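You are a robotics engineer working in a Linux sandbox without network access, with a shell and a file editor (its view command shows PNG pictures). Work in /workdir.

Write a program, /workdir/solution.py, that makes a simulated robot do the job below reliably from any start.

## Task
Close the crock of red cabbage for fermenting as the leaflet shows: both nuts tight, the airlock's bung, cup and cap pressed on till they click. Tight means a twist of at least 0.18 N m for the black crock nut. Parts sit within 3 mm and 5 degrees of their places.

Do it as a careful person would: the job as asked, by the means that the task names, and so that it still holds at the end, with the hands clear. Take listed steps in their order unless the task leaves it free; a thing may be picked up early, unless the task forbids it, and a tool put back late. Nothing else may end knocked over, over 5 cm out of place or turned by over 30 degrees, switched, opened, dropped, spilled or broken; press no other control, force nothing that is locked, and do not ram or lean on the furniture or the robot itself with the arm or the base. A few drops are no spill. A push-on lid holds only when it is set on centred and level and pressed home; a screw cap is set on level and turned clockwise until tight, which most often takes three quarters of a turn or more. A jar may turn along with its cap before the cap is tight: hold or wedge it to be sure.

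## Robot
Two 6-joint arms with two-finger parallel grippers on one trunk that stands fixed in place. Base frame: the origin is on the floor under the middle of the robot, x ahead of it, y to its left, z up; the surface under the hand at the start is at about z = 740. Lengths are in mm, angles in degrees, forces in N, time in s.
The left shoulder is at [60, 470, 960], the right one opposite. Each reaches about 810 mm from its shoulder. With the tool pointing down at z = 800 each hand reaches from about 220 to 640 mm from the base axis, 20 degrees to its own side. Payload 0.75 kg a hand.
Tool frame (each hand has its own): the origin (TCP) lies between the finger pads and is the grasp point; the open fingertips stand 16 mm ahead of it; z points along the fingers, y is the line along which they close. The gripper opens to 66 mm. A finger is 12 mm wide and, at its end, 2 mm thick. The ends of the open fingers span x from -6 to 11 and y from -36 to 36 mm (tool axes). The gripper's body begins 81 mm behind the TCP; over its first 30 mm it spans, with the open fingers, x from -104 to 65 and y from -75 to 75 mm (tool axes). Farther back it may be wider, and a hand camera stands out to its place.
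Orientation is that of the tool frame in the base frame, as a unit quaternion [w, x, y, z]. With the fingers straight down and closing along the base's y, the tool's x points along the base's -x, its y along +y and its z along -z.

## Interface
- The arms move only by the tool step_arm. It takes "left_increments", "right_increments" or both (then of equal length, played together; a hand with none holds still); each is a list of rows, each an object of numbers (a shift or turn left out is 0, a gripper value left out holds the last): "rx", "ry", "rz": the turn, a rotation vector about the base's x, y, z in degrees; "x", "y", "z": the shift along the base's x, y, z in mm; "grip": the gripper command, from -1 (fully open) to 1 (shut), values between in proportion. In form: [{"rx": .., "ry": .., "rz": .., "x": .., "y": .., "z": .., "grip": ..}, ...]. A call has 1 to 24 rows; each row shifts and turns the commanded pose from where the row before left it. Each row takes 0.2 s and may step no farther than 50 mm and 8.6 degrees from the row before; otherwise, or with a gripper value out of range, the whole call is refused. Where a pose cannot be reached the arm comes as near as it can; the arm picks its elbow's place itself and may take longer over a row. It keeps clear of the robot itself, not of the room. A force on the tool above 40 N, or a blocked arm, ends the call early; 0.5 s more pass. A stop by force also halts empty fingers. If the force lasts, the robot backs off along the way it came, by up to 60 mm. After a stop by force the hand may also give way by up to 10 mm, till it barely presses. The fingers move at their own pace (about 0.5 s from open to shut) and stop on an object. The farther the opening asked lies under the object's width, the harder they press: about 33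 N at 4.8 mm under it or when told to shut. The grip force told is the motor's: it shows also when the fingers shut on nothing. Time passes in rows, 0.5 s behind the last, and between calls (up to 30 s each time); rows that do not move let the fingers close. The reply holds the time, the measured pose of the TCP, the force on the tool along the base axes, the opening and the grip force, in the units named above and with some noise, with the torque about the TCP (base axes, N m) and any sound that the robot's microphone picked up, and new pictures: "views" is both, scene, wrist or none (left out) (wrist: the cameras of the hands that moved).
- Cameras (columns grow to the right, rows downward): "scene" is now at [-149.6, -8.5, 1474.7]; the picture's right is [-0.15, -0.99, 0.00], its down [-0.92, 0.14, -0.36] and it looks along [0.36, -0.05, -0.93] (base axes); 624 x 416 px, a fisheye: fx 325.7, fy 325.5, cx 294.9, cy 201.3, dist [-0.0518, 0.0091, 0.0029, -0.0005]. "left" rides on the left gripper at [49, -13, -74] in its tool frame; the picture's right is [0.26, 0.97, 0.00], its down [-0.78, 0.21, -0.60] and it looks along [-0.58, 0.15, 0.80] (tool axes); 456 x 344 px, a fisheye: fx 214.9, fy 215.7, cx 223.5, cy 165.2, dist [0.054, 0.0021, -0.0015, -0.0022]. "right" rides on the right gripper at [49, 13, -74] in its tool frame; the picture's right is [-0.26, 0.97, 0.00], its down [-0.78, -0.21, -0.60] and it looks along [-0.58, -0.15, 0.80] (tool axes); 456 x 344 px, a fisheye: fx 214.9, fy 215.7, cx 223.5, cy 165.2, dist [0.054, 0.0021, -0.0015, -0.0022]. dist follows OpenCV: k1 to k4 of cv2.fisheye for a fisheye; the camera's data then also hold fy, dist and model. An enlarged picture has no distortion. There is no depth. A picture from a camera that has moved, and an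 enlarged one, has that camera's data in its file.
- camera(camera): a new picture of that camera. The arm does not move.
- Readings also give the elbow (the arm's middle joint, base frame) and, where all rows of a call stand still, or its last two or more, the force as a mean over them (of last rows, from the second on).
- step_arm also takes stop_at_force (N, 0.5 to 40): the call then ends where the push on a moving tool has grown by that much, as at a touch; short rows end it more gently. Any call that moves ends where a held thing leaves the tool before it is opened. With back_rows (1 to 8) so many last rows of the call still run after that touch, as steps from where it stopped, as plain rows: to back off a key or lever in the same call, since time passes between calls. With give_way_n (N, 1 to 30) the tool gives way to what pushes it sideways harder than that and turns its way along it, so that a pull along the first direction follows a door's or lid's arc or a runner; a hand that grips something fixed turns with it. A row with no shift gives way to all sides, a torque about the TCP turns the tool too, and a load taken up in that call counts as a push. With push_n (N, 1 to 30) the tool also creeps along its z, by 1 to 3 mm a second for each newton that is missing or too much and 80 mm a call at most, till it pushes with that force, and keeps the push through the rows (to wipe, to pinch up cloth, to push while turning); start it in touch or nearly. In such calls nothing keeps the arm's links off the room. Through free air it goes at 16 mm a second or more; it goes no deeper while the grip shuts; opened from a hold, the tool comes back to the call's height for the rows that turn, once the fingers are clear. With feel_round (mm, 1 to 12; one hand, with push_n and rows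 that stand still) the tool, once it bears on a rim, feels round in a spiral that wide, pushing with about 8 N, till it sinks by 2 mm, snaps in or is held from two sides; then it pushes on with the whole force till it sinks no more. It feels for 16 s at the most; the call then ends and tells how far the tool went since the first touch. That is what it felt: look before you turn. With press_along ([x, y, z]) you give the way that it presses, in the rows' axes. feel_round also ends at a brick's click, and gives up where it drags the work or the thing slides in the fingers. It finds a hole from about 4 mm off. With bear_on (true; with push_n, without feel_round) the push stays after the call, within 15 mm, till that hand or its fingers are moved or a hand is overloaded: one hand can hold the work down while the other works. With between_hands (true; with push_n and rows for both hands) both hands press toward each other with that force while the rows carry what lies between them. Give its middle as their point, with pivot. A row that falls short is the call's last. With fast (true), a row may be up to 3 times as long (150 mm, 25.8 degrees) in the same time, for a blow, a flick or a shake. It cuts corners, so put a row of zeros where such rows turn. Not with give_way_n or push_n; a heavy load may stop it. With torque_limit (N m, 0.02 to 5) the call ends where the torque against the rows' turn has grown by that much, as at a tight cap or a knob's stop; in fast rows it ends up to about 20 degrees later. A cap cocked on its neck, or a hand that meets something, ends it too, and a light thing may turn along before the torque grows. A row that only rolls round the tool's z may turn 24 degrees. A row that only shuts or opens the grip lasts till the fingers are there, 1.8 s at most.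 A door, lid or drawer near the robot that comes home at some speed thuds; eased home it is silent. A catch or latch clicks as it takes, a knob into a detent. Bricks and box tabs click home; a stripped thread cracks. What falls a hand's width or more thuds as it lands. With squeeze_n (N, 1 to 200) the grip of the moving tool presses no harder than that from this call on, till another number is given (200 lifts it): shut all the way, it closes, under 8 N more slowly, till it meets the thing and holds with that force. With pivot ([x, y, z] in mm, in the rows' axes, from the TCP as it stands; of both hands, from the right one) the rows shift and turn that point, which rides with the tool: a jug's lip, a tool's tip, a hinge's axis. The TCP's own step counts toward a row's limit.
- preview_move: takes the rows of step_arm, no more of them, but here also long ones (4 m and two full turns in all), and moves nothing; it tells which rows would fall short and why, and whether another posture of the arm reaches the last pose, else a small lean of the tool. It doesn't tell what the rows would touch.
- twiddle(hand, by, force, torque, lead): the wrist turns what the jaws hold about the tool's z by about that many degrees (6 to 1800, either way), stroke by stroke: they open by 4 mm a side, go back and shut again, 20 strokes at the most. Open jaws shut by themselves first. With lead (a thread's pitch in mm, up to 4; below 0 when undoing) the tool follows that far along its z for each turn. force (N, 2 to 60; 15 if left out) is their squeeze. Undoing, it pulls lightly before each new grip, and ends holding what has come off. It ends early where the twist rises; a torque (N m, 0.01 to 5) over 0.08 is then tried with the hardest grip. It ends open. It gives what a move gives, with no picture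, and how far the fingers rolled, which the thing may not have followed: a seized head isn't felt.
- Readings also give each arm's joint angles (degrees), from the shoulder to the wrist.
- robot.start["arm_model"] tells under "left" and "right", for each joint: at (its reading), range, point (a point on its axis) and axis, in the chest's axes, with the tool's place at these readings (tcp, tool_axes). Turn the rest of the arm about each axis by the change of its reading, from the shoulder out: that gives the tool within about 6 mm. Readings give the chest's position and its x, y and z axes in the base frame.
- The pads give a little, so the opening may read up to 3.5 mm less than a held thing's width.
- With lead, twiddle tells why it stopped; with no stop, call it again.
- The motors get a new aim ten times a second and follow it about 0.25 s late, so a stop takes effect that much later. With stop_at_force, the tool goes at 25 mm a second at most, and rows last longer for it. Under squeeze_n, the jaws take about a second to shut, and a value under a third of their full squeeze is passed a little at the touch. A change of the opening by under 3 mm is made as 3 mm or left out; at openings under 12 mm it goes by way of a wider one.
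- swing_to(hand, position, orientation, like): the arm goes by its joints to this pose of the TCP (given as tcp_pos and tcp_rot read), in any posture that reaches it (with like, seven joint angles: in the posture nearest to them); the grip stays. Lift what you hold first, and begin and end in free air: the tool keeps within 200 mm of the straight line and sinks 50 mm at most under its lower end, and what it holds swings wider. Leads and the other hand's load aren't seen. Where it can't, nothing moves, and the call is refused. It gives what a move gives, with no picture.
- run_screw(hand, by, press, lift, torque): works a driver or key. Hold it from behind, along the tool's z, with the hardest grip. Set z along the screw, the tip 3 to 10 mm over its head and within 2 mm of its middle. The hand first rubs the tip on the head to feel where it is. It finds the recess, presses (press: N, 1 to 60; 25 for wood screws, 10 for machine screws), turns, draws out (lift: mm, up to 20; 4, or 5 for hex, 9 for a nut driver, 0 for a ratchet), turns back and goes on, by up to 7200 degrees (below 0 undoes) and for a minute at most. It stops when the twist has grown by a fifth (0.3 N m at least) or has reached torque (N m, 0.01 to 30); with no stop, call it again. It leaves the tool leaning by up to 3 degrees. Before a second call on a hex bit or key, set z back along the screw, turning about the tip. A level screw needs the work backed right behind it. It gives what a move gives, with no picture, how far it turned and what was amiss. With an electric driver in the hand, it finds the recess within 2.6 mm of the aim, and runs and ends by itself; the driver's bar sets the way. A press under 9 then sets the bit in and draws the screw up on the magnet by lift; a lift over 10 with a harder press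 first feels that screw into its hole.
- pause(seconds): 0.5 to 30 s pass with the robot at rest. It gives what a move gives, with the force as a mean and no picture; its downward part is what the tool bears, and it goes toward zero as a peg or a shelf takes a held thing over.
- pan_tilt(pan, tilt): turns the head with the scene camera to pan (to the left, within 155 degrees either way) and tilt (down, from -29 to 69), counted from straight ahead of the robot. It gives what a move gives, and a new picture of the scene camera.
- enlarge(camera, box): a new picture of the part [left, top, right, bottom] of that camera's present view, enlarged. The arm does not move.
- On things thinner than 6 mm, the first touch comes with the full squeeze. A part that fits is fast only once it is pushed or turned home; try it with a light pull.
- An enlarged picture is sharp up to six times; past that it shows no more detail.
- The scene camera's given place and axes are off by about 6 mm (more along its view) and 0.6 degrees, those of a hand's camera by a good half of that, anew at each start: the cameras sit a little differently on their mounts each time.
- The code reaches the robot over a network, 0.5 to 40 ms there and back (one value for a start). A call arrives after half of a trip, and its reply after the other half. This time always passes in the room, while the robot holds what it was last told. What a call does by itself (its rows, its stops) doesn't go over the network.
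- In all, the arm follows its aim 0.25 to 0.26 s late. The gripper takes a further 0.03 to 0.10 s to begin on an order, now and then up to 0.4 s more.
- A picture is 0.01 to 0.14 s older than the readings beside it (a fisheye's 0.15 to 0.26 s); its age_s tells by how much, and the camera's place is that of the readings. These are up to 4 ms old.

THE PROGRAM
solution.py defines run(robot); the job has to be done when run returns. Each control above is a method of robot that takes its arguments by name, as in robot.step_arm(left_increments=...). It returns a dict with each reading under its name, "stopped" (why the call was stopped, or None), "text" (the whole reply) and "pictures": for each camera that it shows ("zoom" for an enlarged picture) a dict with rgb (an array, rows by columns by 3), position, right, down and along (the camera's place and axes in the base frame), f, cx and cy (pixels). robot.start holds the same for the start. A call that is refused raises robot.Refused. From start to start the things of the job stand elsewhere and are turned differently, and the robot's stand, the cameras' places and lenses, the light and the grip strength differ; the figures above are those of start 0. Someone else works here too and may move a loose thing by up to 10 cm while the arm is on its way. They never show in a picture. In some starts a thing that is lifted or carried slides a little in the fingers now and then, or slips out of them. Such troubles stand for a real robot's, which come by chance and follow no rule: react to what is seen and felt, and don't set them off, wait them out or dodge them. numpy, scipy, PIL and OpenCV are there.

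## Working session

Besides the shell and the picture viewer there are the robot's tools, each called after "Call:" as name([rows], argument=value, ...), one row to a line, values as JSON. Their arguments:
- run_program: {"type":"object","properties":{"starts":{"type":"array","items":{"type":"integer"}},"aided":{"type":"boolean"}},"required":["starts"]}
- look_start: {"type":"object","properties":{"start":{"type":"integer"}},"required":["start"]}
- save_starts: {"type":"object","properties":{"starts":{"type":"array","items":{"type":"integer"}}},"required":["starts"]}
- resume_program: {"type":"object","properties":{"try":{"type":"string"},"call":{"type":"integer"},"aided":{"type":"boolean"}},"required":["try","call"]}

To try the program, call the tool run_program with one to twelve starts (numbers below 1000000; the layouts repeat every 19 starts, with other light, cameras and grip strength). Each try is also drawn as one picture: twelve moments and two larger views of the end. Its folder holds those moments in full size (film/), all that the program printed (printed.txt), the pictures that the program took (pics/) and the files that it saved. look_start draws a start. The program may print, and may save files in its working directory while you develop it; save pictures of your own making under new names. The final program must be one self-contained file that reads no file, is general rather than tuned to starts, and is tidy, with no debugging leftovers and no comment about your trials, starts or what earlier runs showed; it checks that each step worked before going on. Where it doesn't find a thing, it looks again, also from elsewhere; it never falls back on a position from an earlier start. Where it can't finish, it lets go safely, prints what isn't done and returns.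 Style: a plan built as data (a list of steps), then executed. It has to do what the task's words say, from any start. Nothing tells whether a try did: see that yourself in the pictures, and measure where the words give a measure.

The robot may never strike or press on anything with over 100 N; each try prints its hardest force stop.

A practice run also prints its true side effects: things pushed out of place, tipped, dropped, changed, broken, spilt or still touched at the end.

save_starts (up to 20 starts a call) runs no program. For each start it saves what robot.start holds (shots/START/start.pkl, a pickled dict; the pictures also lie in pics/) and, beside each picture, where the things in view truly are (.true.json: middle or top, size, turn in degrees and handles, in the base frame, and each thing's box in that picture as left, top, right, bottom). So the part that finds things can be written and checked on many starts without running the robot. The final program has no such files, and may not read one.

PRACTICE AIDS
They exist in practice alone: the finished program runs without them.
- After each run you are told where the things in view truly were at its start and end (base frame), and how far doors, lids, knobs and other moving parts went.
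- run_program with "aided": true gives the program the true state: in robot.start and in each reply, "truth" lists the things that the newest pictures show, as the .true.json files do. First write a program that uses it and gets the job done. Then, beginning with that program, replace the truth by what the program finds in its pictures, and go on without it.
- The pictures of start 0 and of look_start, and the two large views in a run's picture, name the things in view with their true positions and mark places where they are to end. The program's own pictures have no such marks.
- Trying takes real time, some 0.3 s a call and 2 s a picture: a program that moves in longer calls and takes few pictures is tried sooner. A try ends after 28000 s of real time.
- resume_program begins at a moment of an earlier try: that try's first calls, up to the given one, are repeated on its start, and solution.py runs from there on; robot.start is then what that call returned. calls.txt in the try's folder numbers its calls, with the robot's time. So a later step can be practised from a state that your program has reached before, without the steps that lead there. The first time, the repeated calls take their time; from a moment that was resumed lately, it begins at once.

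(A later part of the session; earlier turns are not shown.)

Call:
run_program(starts=[1027,1028,1029,1030,1031,1032,1033,1034], aided=true)

```text
start 1027: the program ran to its end; ended at 2625 s after 1947 calls; force stops 0; side effects: none; picture: runs/050_start1027/film.png
truly, at the start (base frame, mm): red cabbage crock middle [528.0, 43.0, 806.0], turned -96.0 degrees; cabbage press middle [394.0, 275.0, 761.0], turned -85.0 degrees; crock weight middle [377.0, 145.0, 752.0], turned -22.0 degrees; crock gasket middle [558.0, 252.0, 744.0], turned -90.0 degrees; crock lid middle [543.0, -192.0, 754.0], turned -5.0 degrees; airlock float middle [335.0, -1.0, 759.0], turned 63.0 degrees; black crock nut middle [362.0, 71.0, 749.0], turned -161.0 degrees; black crock nut middle [308.0, 103.0, 749.0], turned -103.0 degrees; airlock bung middle [372.0, -65.0, 752.0], turned 36.0 degrees; airlock cup middle [336.0, -210.0, 760.0], turned -102.0 degrees; airlock cap middle [345.0, -258.0, 750.0], turned 72.0 degrees; airlock holder middle [331.0, -133.0, 750.0], turned -93.0 degrees; fermenting crock leaflet middle [739.0, 24.0, 943.0], turned -90.0 degrees
truly, at the end (base frame, mm): red cabbage crock middle [526.0, 41.0, 806.0], turned -99.0 degrees; cabbage press middle [525.0, 42.0, 816.0], turned -159.0 degrees; crock weight middle [525.0, 42.0, 812.0], turned -75.0 degrees; crock gasket middle [526.0, 42.0, 844.0], turned -55.0 degrees; crock lid middle [526.0, 42.0, 863.0], turned 81.0 degrees; airlock float middle [525.0, 42.0, 920.0], turned -100.0 degrees; black crock nut middle [541.0, 135.0, 868.0], turned 128.0 degrees; black crock nut middle [512.0, -53.0, 868.0], turned -136.0 degrees; airlock bung middle [526.0, 42.0, 877.0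], turned 62.0 degrees; airlock cup middle [526.0, 41.0, 904.0], turned -36.0 degrees; airlock cap middle [525.0, 41.0, 936.0], turned -87.0 degrees
truly, parts that move: light switch rocker turns from -7 (shut) to 7 (open) degrees: 7 at the start, 7 to 7 on the way, 7 at the end
CPU 209 s

start 1028: the program ran to its end; ended at 1123 s after 919 calls; force stops 0; side effects: none; picture: runs/050_start1028/film.png
truly, at the start (base frame, mm): red cabbage crock middle [581.0, 195.0, 806.0], turned -94.0 degrees; cabbage press middle [419.0, 440.0, 761.0], turned -87.0 degrees; crock weight middle [396.0, 302.0, 752.0], turned 23.0 degrees; crock gasket middle [607.0, 418.0, 744.0], turned -95.0 degrees; crock lid middle [613.0, -81.0, 754.0], turned 2.0 degrees; airlock float middle [363.0, -59.0, 759.0], turned 89.0 degrees; black crock nut middle [434.0, 134.0, 749.0], turned 21.0 degrees; black crock nut middle [362.0, 173.0, 749.0], turned 169.0 degrees; airlock bung middle [565.0, 43.0, 752.0], turned 179.0 degrees; airlock cup middle [431.0, -35.0, 760.0], turned 4.0 degrees; airlock cap middle [384.0, -130.0, 750.0], turned -118.0 degrees; airlock holder middle [410.0, 25.0, 750.0], turned -90.0 degrees; fermenting crock leaflet middle [790.0, 164.0, 943.0], turned -91.0 degrees
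truly, at the end (base frame, mm): red cabbage crock middle [582.0, 195.0, 806.0], turned -94.0 degrees; cabbage press middle [579.0, 195.0, 816.0], turned -165.0 degrees; crock weight middle [579.0, 194.0, 812.0], turned 84.0 degrees; crock gasket middle [580.0, 196.0, 844.0], turned -65.0 degrees; crock lid middle [582.0, 195.0, 863.0], turned 86.0 degrees; airlock float middle [363.0, -59.0, 759.0], turned 89.0 degrees; black crock nut middle [592.0, 25.0, 749.0], turned -115.0 degrees; black crock nut middle [589.0, 290.0, 871.0], turned 73.0 degrees; airlock bung middle [565.0, 43.0, 752.0], turned 178.0 degrees; airlock cup middle [431.0, -35.0, 760.0], turned 4.0 degrees; airlock cap middle [384.0, -130.0, 750.0], turned -118.0 degrees
truly, parts that move: light switch rocker turns from -7 (shut) to 7 (open) degrees: 7 at the start, 7 to 7 on the way, 7 at the end
Giving up: too many tries
Not done: screw on the right nut
Not done: tighten the left nut
Not done: tighten the right nut
Not done: tighten the left nut
Not done: press home the bung
Not done: press home the cup
Not done: lay the float
Not done: press home the cap
CPU 118 s

start 1029: the program ran to its end; ended at 2267 s after 1732 calls; force stops 0; side effects: none; picture: runs/050_start1029/film.png
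truly, at the start (base frame, mm): red cabbage crock middle [475.0, 70.0, 806.0], turned -90.0 degrees; cabbage press middle [298.0, 314.0, 761.0], turned -91.0 degrees; crock weight middle [321.0, 197.0, 752.0], turned -70.0 degrees; crock gasket middle [502.0, 302.0, 744.0], turned 51.0 degrees; crock lid middle [513.0, -156.0, 754.0], turned 2.0 degrees; airlock float middle [362.0, -68.0, 759.0], turned 119.0 degrees; black crock nut middle [286.0, 86.0, 749.0], turned -68.0 degrees; black crock nut middle [357.0, 27.0, 749.0], turned -15.0 degrees; airlock bung middle [345.0, 99.0, 752.0], turned -121.0 degrees; airlock cup middle [282.0, -151.0, 760.0], turned 141.0 degrees; airlock cap middle [316.0, -211.0, 750.0], turned -20.0 degrees; airlock holder middle [297.0, -58.0, 750.0], turned -82.0 degrees; fermenting crock leaflet middle [677.0, 80.0, 943.0], turned -90.0 degrees
truly, at the end (base frame, mm): red cabbage crock middle [472.0, 67.0, 806.0], turned -95.0 degrees; cabbage press middle [472.0, 68.0, 816.0], turned 165.0 degrees; crock weight middle [472.0, 69.0, 812.0], turned -129.0 degrees; crock gasket middle [471.0, 67.0, 844.0], turned 77.0 degrees; crock lid middle [473.0, 68.0, 863.0], turned 85.0 degrees; airlock float middle [472.0, 68.0, 920.0], turned 119.0 degrees; black crock nut middle [465.0, -28.0, 868.0], turned -92.0 degrees; black crock nut middle [480.0, 162.0, 868.0], turned 175.0 degrees; airlock bung middle [473.0, 68.0, 877.0], turned -135.0 degrees; airlock cup middle [472.0, 68.0, 904.0], turned 37.0 degrees; airlock cap middle [472.0, 67.0, 936.0], turned -93.0 degrees
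truly, parts that move: light switch rocker turns from -7 (shut) to 7 (open) degrees: 7 at the start, 7 to 7 on the way, 7 at the end
CPU 194 s

start 1030: the program ran to its end; ended at 2986 s after 2322 calls; force stops 0; side effects: none; picture: runs/050_start1030/film.png
truly, at the start (base frame, mm): red cabbage crock middle [564.0, 79.0, 806.0], turned -92.0 degrees; cabbage press middle [417.0, 330.0, 761.0], turned -94.0 degrees; crock weight middle [410.0, 223.0, 752.0], turned -84.0 degrees; crock gasket middle [573.0, 295.0, 744.0], turned -88.0 degrees; crock lid middle [593.0, -152.0, 754.0], turned -3.0 degrees; airlock float middle [357.0, -134.0, 759.0], turned 122.0 degrees; black crock nut middle [405.0, 4.0, 749.0], turned 174.0 degrees; black crock nut middle [431.0, 94.0, 749.0], turned -82.0 degrees; airlock bung middle [442.0, -217.0, 752.0], turned 79.0 degrees; airlock cup middle [415.0, -88.0, 776.0], turned -80.0 degrees; airlock cap middle [375.0, -214.0, 750.0], turned 30.0 degrees; airlock holder middle [415.0, -88.0, 750.0], turned -80.0 degrees
truly, at the end (base frame, mm): red cabbage crock middle [562.0, 77.0, 806.0], turned -94.0 degrees; cabbage press middle [560.0, 79.0, 816.0], turned 178.0 degrees; crock weight middle [559.0, 79.0, 812.0], turned -42.0 degrees; crock gasket middle [563.0, 76.0, 844.0], turned -45.0 degrees; crock lid middle [563.0, 78.0, 863.0], turned -94.0 degrees; airlock float middle [562.0, 78.0, 920.0], turned -69.0 degrees; black crock nut middle [556.0, -18.0, 868.0], turned -164.0 degrees; black crock nut middle [569.0, 172.0, 868.0], turned 116.0 degrees; airlock bung middle [563.0, 78.0, 877.0], turned 106.0 degrees; airlock cup middle [562.0, 78.0, 904.0], turned 155.0 degrees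; airlock cap middle [562.0, 78.0, 936.0], turned 16.0 degrees
truly, parts that move: light switch rocker turns from -7 (shut) to 7 (open) degrees: 7 at the start, 7 to 7 on the way, 7 at the end
CPU 282 s

start 1031: the program ran to its end; ended at 2555 s after 1976 calls; force stops 0; side effects: none; picture: runs/050_start1031/film.png
truly, at the start (base frame, mm): red cabbage crock middle [532.0, -47.0, 806.0], turned -88.0 degrees; cabbage press middle [392.0, 229.0, 761.0], turned 176.0 degrees; crock weight middle [369.0, 104.0, 752.0], turned -6.0 degrees; crock gasket middle [558.0, 202.0, 744.0], turned -90.0 degrees; crock lid middle [555.0, -276.0, 754.0], turned -3.0 degrees; airlock float middle [411.0, -259.0, 759.0], turned 10.0 degrees; black crock nut middle [383.0, -27.0, 749.0], turned -167.0 degrees; black crock nut middle [445.0, 127.0, 749.0], turned -118.0 degrees; airlock bung middle [322.0, 0.0, 752.0], turned 175.0 degrees; airlock cup middle [329.0, -192.0, 764.0], turned -120.0 degrees; airlock cap middle [345.0, -329.0, 750.0], turned -44.0 degrees; airlock holder middle [371.0, -180.0, 750.0], turned -74.0 degrees; light switch rocker middle [834.0, -250.0, 1193.0], turned to 7.0 degrees (shut -7.0, open 7.0)
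truly, at the end (base frame, mm): red cabbage crock middle [538.0, -50.0, 806.0], turned -83.0 degrees; cabbage press middle [539.0, -51.0, 816.0], turned 96.0 degrees; crock weight middle [540.0, -52.0, 812.0], turned -15.0 degrees; crock gasket middle [539.0, -50.0, 844.0], turned -50.0 degrees; crock lid middle [538.0, -49.0, 863.0], turned 97.0 degrees; airlock float middle [538.0, -51.0, 921.0], turned 115.0 degrees; black crock nut middle [550.0, -144.0, 868.0], turned -159.0 degrees; black crock nut middle [526.0, 44.0, 868.0], turned -140.0 degrees; airlock bung middle [538.0, -49.0, 878.0], turned 92.0 degrees; airlock cup middle [538.0, -50.0, 905.0], turned 145.0 degrees; airlock cap middle [537.0, -51.0, 936.0], turned 118.0 degrees
truly, parts that move: light switch rocker turns from -7 (shut) to 7 (open) degrees: 7 at the start, 7 to 7 on the way, 7 at the end
CPU 177 s

start 1032: the program ran to its end; ended at 2355 s after 1881 calls; force stops 0; side effects: none; picture: runs/050_start1032/film.png
truly, at the start (base frame, mm): red cabbage crock middle [473.0, 79.0, 806.0], turned -92.0 degrees; cabbage press middle [342.0, 331.0, 761.0], turned -88.0 degrees; crock weight middle [329.0, 195.0, 752.0], turned -45.0 degrees; crock gasket middle [519.0, 290.0, 744.0], turned -95.0 degrees; crock lid middle [497.0, -151.0, 754.0], turned -7.0 degrees; airlock float middle [349.0, -213.0, 759.0], turned -175.0 degrees; black crock nut middle [340.0, 115.0, 749.0], turned -4.0 degrees; black crock nut middle [265.0, -9.0, 749.0], turned 102.0 degrees; airlock bung middle [330.0, 30.0, 752.0], turned -169.0 degrees; airlock cup middle [315.0, -145.0, 776.0], turned -67.0 degrees; airlock cap middle [282.0, -221.0, 750.0], turned 83.0 degrees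; airlock holder middle [315.0, -145.0, 750.0], turned -67.0 degrees; fermenting crock leaflet middle [678.0, 77.0, 943.0], turned -89.0 degrees
truly, at the end (base frame, mm): red cabbage crock middle [474.0, 81.0, 806.0], turned -96.0 degrees; cabbage press middle [473.0, 81.0, 816.0], turned -157.0 degrees; crock weight middle [472.0, 82.0, 812.0], turned 0.0 degrees; crock gasket middle [474.0, 81.0, 844.0], turned -103.0 degrees; crock lid middle [473.0, 82.0, 863.0], turned -96.0 degrees; airlock float middle [470.0, 82.0, 920.0], turned 169.0 degrees; black crock nut middle [464.0, -14.0, 868.0], turned -85.0 degrees; black crock nut middle [483.0, 175.0, 868.0], turned -77.0 degrees; airlock bung middle [473.0, 82.0, 877.0], turned -151.0 degrees; airlock cup middle [472.0, 81.0, 904.0], turned -73.0 degrees; airlock cap middle [471.0, 81.0, 936.0], turned -6.0 degrees
truly, parts that move: light switch rocker turns from -7 (shut) to 7 (open) degrees: 7 at the start, 7 to 7 on the way, 7 at the end
CPU 198 s

start 1033: the program ran to its end; ended at 2539 s after 1944 calls; force stops 0; side effects: none; picture: runs/050_start1033/film.png
truly, at the start (base frame, mm): red cabbage crock middle [525.0, 20.0, 806.0], turned -90.0 degrees; cabbage press middle [376.0, 275.0, 761.0], turned -85.0 degrees; crock weight middle [380.0, 93.0, 752.0], turned -82.0 degrees; crock gasket middle [547.0, 261.0, 744.0], turned 90.0 degrees; crock lid middle [542.0, -216.0, 754.0], turned 1.0 degrees; airlock float middle [408.0, -61.0, 759.0], turned 178.0 degrees; black crock nut middle [293.0, 174.0, 749.0], turned -82.0 degrees; black crock nut middle [403.0, 159.0, 749.0], turned 155.0 degrees; airlock bung middle [374.0, 12.0, 752.0], turned 138.0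 degrees; airlock cup middle [383.0, -134.0, 776.0], turned -90.0 degrees; airlock cap middle [342.0, -241.0, 750.0], turned -128.0 degrees; airlock holder middle [383.0, -134.0, 750.0], turned -90.0 degrees; fermenting crock leaflet middle [746.0, 16.0, 943.0], turned -92.0 degrees
truly, at the end (base frame, mm): red cabbage crock middle [526.0, 15.0, 806.0], turned -86.0 degrees; cabbage press middle [525.0, 17.0, 816.0], turned -166.0 degrees; crock weight middle [526.0, 17.0, 812.0], turned -23.0 degrees; crock gasket middle [526.0, 16.0, 844.0], turned 113.0 degrees; crock lid middle [527.0, 16.0, 863.0], turned 94.0 degrees; airlock float middle [525.0, 17.0, 920.0], turned 171.0 degrees; black crock nut middle [519.0, 110.0, 868.0], turned -76.0 degrees; black crock nut middle [533.0, -80.0, 868.0], turned 157.0 degrees; airlock bung middle [526.0, 16.0, 877.0], turned 103.0 degrees; airlock cup middle [526.0, 16.0, 904.0], turned -80.0 degrees; airlock cap middle [525.0, 16.0, 936.0], turned -32.0 degrees
truly, parts that move: light switch rocker turns from -7 (shut) to 7 (open) degrees: 7 at the start, 7 to 7 on the way, 7 at the end
CPU 188 s

start 1034: the program ran to its end; ended at 853 s after 671 calls; force stops 0; side effects: none; picture: runs/050_start1034/film.png
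truly, at the start (base frame, mm): red cabbage crock middle [516.0, 117.0, 806.0], turned -85.0 degrees; cabbage press middle [398.0, 383.0, 761.0], turned -98.0 degrees; crock weight middle [353.0, 236.0, 752.0], turned -16.0 degrees; crock gasket middle [558.0, 352.0, 744.0], turned -90.0 degrees; crock lid middle [550.0, -108.0, 754.0], turned -1.0 degrees; airlock float middle [307.0, 42.0, 759.0], turned 76.0 degrees; black crock nut middle [362.0, 55.0, 749.0], turned 83.0 degrees; black crock nut middle [360.0, 122.0, 749.0], turned 60.0 degrees; airlock bung middle [385.0, -117.0, 752.0], turned 15.0 degrees; airlock cup middle [315.0, -18.0, 764.0], turned -175.0 degrees; airlock cap middle [344.0, -193.0, 750.0], turned 78.0 degrees; airlock holder middle [360.0, -21.0, 750.0], turned -73.0 degrees; fermenting crock leaflet middle [732.0, 127.0, 943.0], turned -90.0 degrees
truly, at the end (base frame, mm): red cabbage crock middle [516.0, 117.0, 806.0], turned -85.0 degrees; cabbage press middle [515.0, 118.0, 816.0], turned 178.0 degrees; crock weight middle [514.0, 118.0, 812.0], turned 34.0 degrees; crock gasket middle [516.0, 118.0, 844.0], turned -60.0 degrees; crock lid middle [550.0, -108.0, 754.0], turned -1.0 degrees; airlock float middle [307.0, 42.0, 759.0], turned 76.0 degrees; black crock nut middle [362.0, 55.0, 749.0], turned 83.0 degrees; black crock nut middle [360.0, 122.0, 749.0], turned 60.0 degrees; airlock bung middle [385.0, -117.0, 752.0], turned 15.0 degrees; airlock cup middle [315.0, -18.0, 764.0], turned -175.0 degrees; airlock cap middle [344.0, -193.0, 750.0], turned 78.0 degrees
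truly, parts that move: light switch rocker turns from -7 (shut) to 7 (open) degrees: 7 at the start, 7 to 7 on the way, 7 at the end
Giving up: too many tries
Not done: lay the lid
Not done: screw on the left nut
Not done: screw on the right nut
Not done: tighten the left nut
Not done: tighten the right nut
Not done: tighten the left nut
Not done: press home the bung
Not done: press home the cup
Not done: lay the float
Not done: press home the cap
CPU 143 s
```

```bash
cd /workdir && ls && ls runs | tail -12 && wc -l parts/*.py && grep -n -i "trouble\|SLIP" runs/050_start1034/dev.txt | head -40
```

```text
build.py
cmdlog.py
dev.py
lg.py
mont.py
moved.py
off.py
old
parts
pics
py
refit.py
replay.py
runs
sec.sh
shots
solution.py
src
start0
steps.py
sub.py
t1.py
t2.py
t3.py
t4.py
tmp
047_start1025
047_start1026
048_start1007
049_start1025
050_start1027
050_start1028
050_start1029
050_start1030
050_start1031
050_start1032
050_start1033
050_start1034
  153 parts/a_geom.py
  210 parts/b_shapes.py
  183 parts/c_vision.py
  179 parts/d_belief.py
  260 parts/e_sight.py
  278 parts/f_arm.py
  127 parts/g_choose.py
  112 parts/g_wind.py
  369 parts/h_work.py
   15 parts/z_run.py
 1886 total
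38:SLIP press at 53 from [390. 384. 804.] now [([395.0, 384.0, 761.0], 0)]
40:Trouble: injected slip
95:SLIP weight at 68 from [350. 233. 860.] now [([353.0, 236.0, 752.0], 0)]
96:Trouble: injected slip
156:SLIP gasket at 116 from [555. 353. 884.] now [([558.0, 353.0, 744.0], 0)]
157:Trouble: injected slip
211:Trouble: the lid is not between the fingers
223:Trouble: the lid is not between the fingers
235:Trouble: the lid is not between the fingers
247:Trouble: the lid is not between the fingers
259:Trouble: the lid is not between the fingers
271:Trouble: the lid is not between the fingers
283:Trouble: the lid is not between the fingers
```

```bash
cd /workdir && grep -n -i "trouble\|SLIP" runs/050_start1028/dev.txt | head -40; cat parts/h_work.py
```

```text
38:SLIP press at 46 from [414. 443. 804.] now [([416.0, 440.0, 761.0], 0)]
40:Trouble: injected slip
96:SLIP weight at 102 from [397. 302. 889.] now [([403.0, 300.0, 752.0], 0)]
97:Trouble: injected slip
156:SLIP gasket at 70 from [606. 422. 847.] now [([606.0, 419.0, 744.0], 0)]
157:Trouble: injected slip
214:SLIP lid at 125 from [582. -82. 878.] now [([583.0, -84.0, 754.0], 0)]
215:Trouble: injected slip
286:SLIP left nut at 86 from [359. 172. 868.] now [([434.0, 134.0, 749.0], 0), ([360.0, 173.0, 749.0], 0)]
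287:Trouble: injected slip
414:SLIP right nut at 121 from [431. 132. 898.] now [([412.0, 85.0, 749.0], 180), ([589.0, 290.0, 871.0], 0)]
415:Trouble: injected slip
461:Trouble: the right nut does not sit in its place
467:Trouble: no grasp reaches the right nut
473:Trouble: no grasp reaches the right nut
479:Trouble: no grasp reaches the right nut
485:Trouble: no grasp reaches the right nut
491:Trouble: no grasp reaches the right nut
# ---------------------------------------------------------------- The job

# The thing goes onto another, to a seat in that one's frame, where it has some play. The heights count from the seat:
# at `entry` it begins to go in; it is let go at `drop`, or else lowered till it bears, which is at `stop` before it is
# turned or pressed. A nut is first run down to `gap` only: alone, it would lever the lid up on the other side.
Step = namedtuple('Step', 'action thing onto seat entry drop stop gap play', defaults=(0, 0, 0, 0, 0.4))
OFFSETS = np.mgrid[-3:3.1:0.25, -3:3.1:0.25].reshape(2, -1).T
LEFT_STUD, RIGHT_STUD = shift(STUD, 0, 118.8), shift(-STUD, 0, 118.8)
PLAN = [
    Step('lay', 'press', 'crock', shift(z=55), entry=52, drop=2.5, play=2),
    Step('lay', 'weight', 'press', shift(z=5.07), entry=37, drop=11, play=1),
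    Step('lay', 'gasket', 'crock', shift(z=100.1), entry=7, drop=7, play=1.3),
    Step('lay', 'lid', 'crock', shift(z=108.8), entry=23.9),
    Step('screw_on', 'left nut', 'crock', LEFT_STUD, entry=13.9, stop=6.5, gap=3.5),
    Step('screw_on', 'right nut', 'crock', RIGHT_STUD, entry=13.9, stop=6.5, gap=1.5),
    Step('tighten', 'left nut', 'crock', LEFT_STUD),
    Step('tighten', 'right nut', 'crock', RIGHT_STUD),
    Step('tighten', 'left nut', 'crock', LEFT_STUD),
    Step('press_home', 'bung', 'lid', shift(z=15.4), entry=13.1, stop=8),
    Step('press_home', 'cup', 'bung', shift(z=8), entry=16, stop=6),
    Step('lay', 'float', 'cup', shift(z=29), entry=33, drop=12, play=1),
    Step('press_home', 'cap', 'cup', shift(z=52), entry=10, stop=3),
]


# Where a hand looks from: back and to its own side of the table's middle, height, azimuth to that side, and lean.
VIEWS = ((175, 150, 1010, -40, 15), (155, 60, 960, -75, 25), (195, 40, 930, -10, 10), (85, 130, 940, -40, -10),
         (230, 170, 1010, -10, 25), (130, 220, 1000, -20, 10))


class Job:
    def __init__(self, robot):
        self.robot, self.sight = robot, Sight(robot)
        self.things = self.sight.things
        self.arms = {side: Arm(self.sight, side) for side in SIDES}
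        self.seat = self.offset = self.origin = self.winder = None

    def parts(self, step):
        return self.things[step.thing], self.things[step.onto]

    # Finding things

    def begin(self):
        """Finds everything, and learns how the arms and cameras lie from their readings."""
        self.park()
        self.sight.cameras['scene'].local = camera_pose(self.sight.ask('pan_tilt', pan=0, tilt=48)['pictures']['scene'])
        self.survey()
        self.require(self.things['crock'])
        for arm in self.arms.values():
            for width in (24, OPEN):
                arm.open(width)
                self.sight.see_fingers(arm.side)
            self.calibrate(arm)

    def view_from(self, arm, back, aside, height, azimuth, lean):
        (x, y), sign = self.sight.table.mean(0), SIDES[arm.side]
        arm.travel(arm.within_reach(shift(x - back, y + sign * aside, height) @ pointing(sign * azimuth, lean)), 20)

    def calibrate(self, arm):
        views = 0
        for view in VIEWS[:4]:
            self.view_from(arm, *view)
            views += self.sight.see_table(arm.side)
        arm.park()
        if views < 2:
            raise Trouble('the %s camera does not make out the table' % arm.side)

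    def require(self, thing):
        """What the head has not found is looked for with the cameras of the free hands."""
        for arm in self.arms.values():
            for view in () if arm.held else VIEWS:
                if not thing.known:
                    self.view_from(arm, *view)
                    self.sight.find(thing, *self.sight.overview(arm.side))
            arm.park()
        if not thing.known:
            raise Trouble('the %s is not found' % thing.name)

    def park(self):
        if self.winder:
            self.winder.arm.rise(50)
        self.winder = None
        for arm in self.arms.values():
            arm.park()

    def survey(self):
        """With the arms out of the way, checks where everything is, and looks for what isn't there."""
        self.park()
        sight = self.sight
        pic, colours = sight.overview()
        for thing in self.things.values():
            if thing.name == 'stand':
                if not thing.known:
                    thing.local, thing.known = self.things['leaflet'].T, self.things['leaflet'].known
            elif thing.parent is None and not (thing.known and (
                    sight.observe(pic, 'scene', thing, ON_TABLE, thing.stack) > GOOD_FIT
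                    or sight.look('scene', thing, ON_TABLE, thing.stack) > GOOD_FIT)):
                sight.find(thing, pic, colours)
        crock = self.things['crock']
        if crock.known:
            sight.inspect(crock)
            if crock.T[1, 0] < 0:
                crock.spin(180)

    # Taking things up and putting them down

    def fetch(self, step):
        """Gives the arm that holds the thing in a way fit for the step."""
        thing, onto = self.parts(step)
        for _ in range(7):
            self.survey()
            self.require(onto.root)
            self.require(thing)
            for arm in self.arms.values():
                if arm.held is thing:
                    return arm
            goal = shift(z=step.drop) @ onto.T @ step.seat
            way = Chooser(self.sight, thing, goal, step.entry - step.drop + 12).best()
            arm = self.arms[way.side]
            self.pick(arm, way.thing, way.grasp)
            if way.goal is goal:
                return arm
            self.set_down(arm, way.goal)
        raise Trouble('no hold on the %s fits' % thing.name)

    def pick(self, arm, thing, grasp):
        grip, sight = thing.kind.grip, self.sight
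        arm.open(opening(grip))
        arm.travel(arm.within_reach(shift(z=55) @ thing.T @ grasp))
        sight.expect(arm.side, thing)
        arm.move(arm.within_reach(shift(z=50) @ thing.T @ grasp), 5)
        arm.sink(shift(z=24) @ thing.T @ grasp)
        sight.expect(arm.side, thing)
        arm.line_up(thing.T @ grasp, 1.5)
        arm.lower(thing.T @ grasp, 6)
        sight.expect(arm.side, thing)
        arm.line_up(thing.T @ grasp, 0.8)
        arm.shut()
        print('gripped', thing.name, arm.width, arm.reply[arm.side + '_grip_force']) #DEV
        if not arm.grips(thing):
            raise Trouble('the %s is not between the fingers' % thing.name)
        if self.clicked():
            raise Trouble('the %s has clicked home in the grip' % thing.name)
        self.origin = thing.T
        arm.hold(thing)
        thing.loosen(IN_HAND)
        arm.rise(45)
        if not arm.squashes:
            sight.look(arm.side, thing, IN_HAND)

    def let_go(self, arm, onto=None, drop=0):
        """Opens the hand and draws it up. Tells whether the thing is seen to stay."""
        thing = arm.held
        arm.release()
        thing.attach(onto)
        thing.local = shift(z=-0.8 * drop) @ thing.local
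        thing.loosen((1, 1, 5, 1, 1, 1))
        if onto:
            onto.root.loosen((1.5, 1.5, 0, 0, 0, 1))
        seen = []
        for height in (25, 40):
            arm.rise(height)
            seen.append(self.sight.look(arm.side, thing, IN_HAND))
        print('laid', thing.name, difference(np.eye(4), thing.local), seen) #DEV
        return max(seen) > GOOD_FIT

    def set_down(self, arm, goal):
        T = goal @ self.best_turn(arm, goal, 30) @ inv(arm.held.local)
        arm.travel(arm.within_reach(shift(z=45) @ T))
        arm.sink(shift(z=20) @ T)
        arm.line_up(T, 2)
        arm.lower(shift(z=-8) @ T, 5)
        arm.relax()
        self.let_go(arm)

    def best_turn(self, arm, goal, lift):
        """Of the turns about its axis that leave the held thing the same at its goal, the handiest."""
        thing = arm.held
        turns = np.array([turn('z', yaw) for yaw in range(0, 360, thing.kind.period or 5)])
        poses = goal @ turns @ inv(thing.local)
        costs = posture_costs(arm.side, poses, lift)
        if not np.isfinite(costs.min()):
            raise Trouble('with this hold on the %s, its place is out of reach' % thing.name)
        roomy = room_costs(poses, costs, Hand(arm.width + 4), cloud_of(self.sight.known(thing)))
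        return turns[(roomy if np.isfinite(roomy.min()) else costs).argmin()]

    # Setting a thing onto another

    def over(self, step, height):
        """The hand's pose that holds the thing so high over its seat."""
        thing, onto = self.parts(step)
        return onto.T @ shift(*self.offset, height) @ self.seat @ inv(thing.local)

    def check(self, arm, step):
        """Looks again where the held thing and the one that takes it are."""
        thing, onto = self.parts(step)
        if not arm.grips(thing):
            raise Trouble('the %s has slipped out of the fingers' % thing.name)
        sight, seen = self.sight, 0
        pic = sight.picture('scene', cloud_of([thing, onto.root]))
        if not arm.squashes:
            unsure = sight.look(arm.side, thing, IN_HAND) < GOOD_FIT
            sight.observe(pic, 'scene', thing, IN_HAND if unsure else None)
        root = onto.root
        for target, doubt, company in [(root, ON_TABLE, root.stack)] + [(onto, IN_HAND, ())] * (onto is not root):
            near = sight.look(arm.side, target, doubt, company)
            seen = max(seen, near, sight.observe(pic, 'scene', target, doubt if near < GOOD_FIT else None, company))
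        print('offset', difference(onto.T @ self.seat, thing.T)) #DEV
        sight.insist(onto, seen)

    def sits(self, step, height, tilt=5):
        """Whether the thing is centred and level over its seat, and no more than so high."""
        thing, onto = self.parts(step)
        T = inv(onto.T @ step.seat) @ thing.T
        turned = thing.kind.period and abs(T[1, 0]) > 0.16
        return norm(T[:2, 3]) < 3.5 and T[2, 3] < height + 3 and angle(T[:3, 2], (0, 0, 1)) < tilt and not turned

    def insert(self, step, tilt=5):
        """Fetches the thing and lowers it into its place. Gives the arm, which still holds it.

        After a miss, it aims at the offset that is likeliest to be right now that this one has proved wrong.
        """
        thing, onto = self.parts(step)
        arm, odds = self.fetch(step), np.exp(-norm(OFFSETS, axis=1) ** 2 / 2)
        goal = shift(z=step.drop) @ onto.T @ step.seat
        self.seat, self.offset = step.seat @ self.best_turn(arm, goal, step.entry - step.drop + 12), (0, 0)
        arm.travel(arm.within_reach(self.over(step, step.entry + 40)))
        for tries in range(6):
            self.check(arm, step)
            if arm.aside(self.over(step, 0)) > 4:
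                arm.move(arm.within_reach(self.over(step, step.entry + 40)), 4)
            arm.sink(self.over(step, step.entry + 18))
            self.check(arm, step)
            arm.line_up(self.over(step, 0), 1.5)
            arm.lower(self.over(step, step.entry + 7))
            self.check(arm, step)
            if arm.askew(self.over(step, 0)) < tilt / 2 + tries / 2:
                arm.line_up(self.over(step, 0), 0.5)
                if arm.lower(self.over(step, step.drop or -6), 2.5):
                    arm.relax()
                self.check(arm, step)
                if self.clicked() or self.sits(step, step.drop + step.stop, tilt):
                    return arm
                odds *= 1 - 0.9 * np.exp(-(norm(OFFSETS - (inv(onto.T) @ thing.T - step.seat)[:2, 3], axis=1) / 1.5) ** 4)
                self.offset = OFFSETS[odds.argmax()]
                print('  next aim', self.offset) #DEV
            arm.follow(arm.line(arm.T, shift(z=max(0, arm.miss(self.over(step, step.entry + 8))[2])) @ arm.T, 3))
            arm.move(arm.within_reach(self.over(step, step.entry + 40)), 4)
        raise Trouble('the %s does not go into its place' % step.thing)

    def leave(self, arm, step):
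        """Lets go, and sees that the thing sits. In doubt it looks again from the head, there and all over the table."""
        thing, onto = self.parts(step)
        seat = shift(z=step.stop) @ self.seat
        if not (self.let_go(arm, onto, step.drop) and self.sits(step, step.stop)):
            self.park()
            thing.put(seat, (3, 3, 3, 3, 3, 3), onto)
            if self.sight.inspect(onto.root)[thing] < GOOD_FIT and not self.sight.find(thing, *self.sight.overview()):
                thing.put(seat, IN_HAND, onto)
                thing.known = True
            if not self.sits(step, step.stop):
                thing.attach(None)
                raise Trouble('the %s does not sit in its place' % thing.name)
        thing.put(seat, (step.play, step.play, 0.3, 0.3, 0.3, 0.3), onto)
        onto.root.loosen((1, 1, 0, 0, 0, 2))

    # The actions of the plan

    def lay(self, step):
        self.leave(self.insert(step), step)

    def screw_on(self, step):
        thing, onto = self.parts(step)
        if thing.parent is not onto:
            self.lay(step)
        self.wind(step).run_down(step.gap)

    def tighten(self, step):
        self.wind(step).tighten()

    def wind(self, step):
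        """Gives a winder whose hand is ready at the step's nut."""
        if not (self.winder and self.winder.nut.name == step.thing):
            self.survey()
            self.winder = Winder(self.sight, self.arms.values(), self.things[step.thing], step.seat)
            print('winder', self.winder.arm.side, self.winder.lean, self.winder.half) #DEV
            self.winder.approach()
        return self.winder

    def clicked(self):
        return [sound for sound in self.sight.sounds if sound in ('snap', 'click', 'pop')][-1:] in (['snap'], ['click'])

    def press_home(self, step):
        thing, onto = self.parts(step)
        if not self.clicked():
            arm = self.insert(step, 3.5)
            arm.press(self.over(step, 0), self.clicked)
            if self.clicked() and thing.name == 'cap':
                self.straighten(arm, step)
            if self.let_go(arm, onto) and thing.name != 'cup' and self.sits(step, step.stop, 10):
                if not (self.clicked() and self.sits(step, 0, 2.5)):
                    self.tamp(arm, thing)
        if not self.clicked():
            thing.attach(None)
            raise Trouble('the %s has not clicked' % step.thing)
        thing.put(step.seat, (0.3, 0.3, 0.3, 0.8, 0.8, 0.1), onto)

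    def straighten(self, arm, step):
        """The airlock gives a little in the lid. Leads its top, still held, back over the crock's axis."""
        self.things['bung'].loosen((0, 0, 0, 2, 2, 0))
        for _ in range(2):
            self.check(arm, step)
            aside = (self.things['crock'].T - arm.held.T)[:2, 3]
            print('  straighten', aside) #DEV
            if norm(aside) < 1:
                break
            arm.line_up(shift(*aside) @ arm.T, 0.4)
        arm.relax()

    def tamp(self, arm, thing):
        """Presses on a thing that sits askew or too high, with the fingertips on its high side."""
        high = -unit((thing.T[:3, 2] - thing.parent.T[:3, 2])[:2])
        top = carry(thing.T, 2 * thing.middle) + np.r_[11 * high, 0]
        T = pose(arm.T[:3, :3], top) @ shift(-3, 0, -16)
        arm.open(0)
        arm.move(shift(z=25) @ T)
        arm.sink(shift(z=10) @ T)
        arm.line_up(T, 1)
        arm.lower(shift(z=-8) @ T)
        arm.press(T, self.clicked)
        arm.rise(40)

    # Carrying out the plan

    def carry_out(self, step):
        self.sight.sounds.clear()
        self.persist(lambda: getattr(self, step.action)(step))

    def persist(self, action):
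        for tries in range(7):
            self.sight.enough = max(0.15, 0.3 - 0.05 * tries)
            try:
                if tries:
                    self.recover(afresh=tries % 2 == 0)
                return action()
            except Trouble as trouble:
                print('Trouble:', trouble)
        raise Trouble('too many tries')

    def recover(self, afresh):
        """Draws the hands back. To begin afresh, it puts what they still hold back where it came from."""
        self.winder = None
        for arm in self.arms.values():
            thing = arm.held
            if not thing or self.clicked() or not arm.grips(thing):
                arm.release()
                if thing:
                    thing.attach(None)
                    thing.known = self.clicked()
            if arm.T[2, 3] < 1000:
                arm.rise(50)
            if arm.held and afresh:
                self.set_down(arm, self.origin)

    def withdraw(self):
        self.recover(afresh=True)
        self.park()
```

```bash
cd /workdir && sed -n 196,240p runs/050_start1034/dev.txt | cut -c1-260; ls runs/050_start1034 | head -30
```

```text
   v0378 left gas:0.71(3.1,0.5)
laid gasket [  1.05   0.76 101.88   0.32  -0.73 -69.83] [np.float64(0.7120538834753737), np.float64(0.6705376263140431)]
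   v0380 left gas:0.67(0.2,0.2)
   vs truth: crock [-4, -1, 0] t0/0 @[516.0, 117.0, 806.0] [740.0, 873.0]; gasket [-4, -2, 0] t0/0 @[516.0, 118.0, 844.0] [840.0, 849.0]
>> 380 carry_out lid
>> 380 survey 
   v0384 scene lea:0.87(7.6,0.1) CRO:0.74(1.8,0.3) lid:0.77(1.6,0.0) cap:0.84(1.7,0.0) bun:0.73(1.4,0.0) lef:0.88(0.8,0.0) rig:0.88(0.5,0.0) flo:0.78(0.3,0.1) cup:0.67(2.7,0.1) hol:0.67(0.7,0.0)
   v0385 scene CRO:0.63(0.8,0.3) cro:0.61(0.3,0.0) pre:0.92(1.8,0.0) wei:0.49(5.4,0.6) gas:0.58(1.8,0.2)
   vs truth: crock [-5, 0, 0] t0/0; press [-5, -1, 0] t0/0; weight [-5, 0, 0] t1/0; gasket [-5, -1, 0] t0/0; lid [-2, -1, 0] t0/0; float [-4, -3, 0] t0/0; nut [-4, -2, 0] t0/0; nut [-5, -2, 0] t0/0; bung [-3, -2, 0] t0/0; cup [-3, -3, 0] t95/96; cap [-2, -4, 1
>> 385 pick right lid
   v0390 right lid:0.91(2.9,0.1)
   v0393 right lid:0.82(0.7,0.1)
   v0409 right lid:0.82(0.7,0.1)
gripped lid 0.0 23.0
   vs truth: lid [-2, 0, 0] t0/0 @[550.0, -108.0, 754.0] [740.0, 768.0]
Trouble: the lid is not between the fingers
>> 417 recover 
>> 420 survey 
   v0424 scene lea:0.88(7.5,0.1) CRO:0.76(1.9,0.1) lid:0.77(1.9,0.0) cap:0.84(1.8,0.0) bun:0.68(1.4,0.0) lef:0.86(0.6,0.1) rig:0.88(0.6,0.0) flo:0.78(0.3,0.1) cup:0.66(2.8,0.1) hol:0.68(0.6,0.0)
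   v0425 scene CRO:0.65(0.5,0.0) cro:0.61(0.4,0.0) pre:0.92(1.8,0.0) wei:0.50(6.3,0.5) gas:0.60(2.0,0.2)
   vs truth: crock [-4, 0, 0] t0/0; press [-5, 0, 0] t0/0; weight [-5, 0, 0] t1/0; gasket [-5, 0, 0] t0/0; lid [-2, -1, 0] t0/0; float [-4, -2, 0] t0/0; nut [-4, -2, 0] t0/0; nut [-5, -2, 0] t0/0; bung [-2, -2, 0] t0/0; cup [-3, -3, 0] t95/96; cap [-2, -3, 1] 
>> 425 pick right lid
   v0430 right lid:0.90(0.7,0.2)
   v0434 right lid:0.85(0.6,0.1)
   v0452 right lid:0.89(2.3,0.2)
gripped lid 0.0 23.7
   vs truth: lid [-2, 0, 0] t0/0 @[550.0, -108.0, 754.0] [740.0, 768.0]
Trouble: the lid is not between the fingers
>> 460 recover 
>> 463 survey 
   v0467 scene lea:0.88(7.3,0.1) CRO:0.75(1.8,0.0) lid:0.76(1.8,0.0) cap:0.84(1.8,0.0) bun:0.62(1.1,0.0) lef:0.86(0.2,0.0) rig:0.88(0.8,0.0) flo:0.78(0.3,0.1) cup:0.69(2.7,0.1) hol:0.67(0.6,0.0)
   v0468 scene CRO:0.65(1.0,0.0) cro:0.61(1.5,0.0) pre:0.92(1.8,0.0) wei:0.50(3.2,0.4) gas:0.74(2.6,0.2)
   vs truth: crock [-4, 0, 0] t0/0; press [-5, 0, 0] t0/0; weight [-5, 0, 0] t2/0; gasket [-4, 0, 0] t0/0; lid [-2, -1, 0] t0/0; float [-4, -2, 0] t0/0; nut [-4, -2, 0] t0/0; nut [-5, -2, 0] t0/0; bung [-2, -2, 0] t0/0; cup [-3, -3, 0] t95/96; cap [-2, -3, 1] 
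>> 468 pick right lid
   v0473 right lid:0.91(0.9,0.2)
   v0476 right lid:0.82(0.7,0.1)
   v0492 right lid:0.82(0.9,0.2)
gripped lid 0.0 22.9
   vs truth: lid [-2, -1, 0] t0/0 @[550.0, -108.0, 754.0] [740.0, 768.0]
Trouble: the lid is not between the fingers
>> 500 recover 
>> 503 survey 
   v0507 scene lea:0.88(7.1,0.0) CRO:0.78(1.9,0.1) lid:0.76(1.7,0.0) cap:0.84(1.9,0.0) bun:0.68(1.2,0.0) lef:0.86(0.7,0.1) rig:0.88(0.8,0.0) flo:0.79(0.2,0.0) cup:0.69(2.7,0.1) hol:0.68(0.7,0.0)
   v0508 scene CRO:0.65(0.1,0.0) cro:0.60(0.9,0.0) pre:0.92(1.4,0.0) wei:0.51(5.4,0.4) gas:0.59(1.7,0.2)
   vs truth: crock [-4, 0, 0] t0/0; press [-5, 0, 0] t0/0; weight [-5, 0, 0] t2/0; gasket [-4, 0, 0] t0/0; lid [-2, -1, 0] t0/0; float [-4, -2, 0] t0/0; nut [-4, -2, 0] t0/0; nut [-5, -2, 0] t0/0; bung [-2, -2, 0] t0/0; cup [-3, -3, 0] t95/96; cap [-2, -3, 1] 
calls.txt
dev.txt
film
film.png
fits.pkl
log.pkl
p0027.jpg
p0034.jpg
p0037.jpg
p0041.jpg
p0044.jpg
p0054.jpg
p0057.jpg
p0061.jpg
p0064.jpg
p0068.jpg
p0069.jpg
p0074.jpg
p0077.jpg
p0084.jpg
p0100.jpg
p0102.jpg
p0108.jpg
p0111.jpg
p0117.jpg
p0121.jpg
p0126.jpg
p0127.jpg
p0128.jpg
p0130.jpg
```

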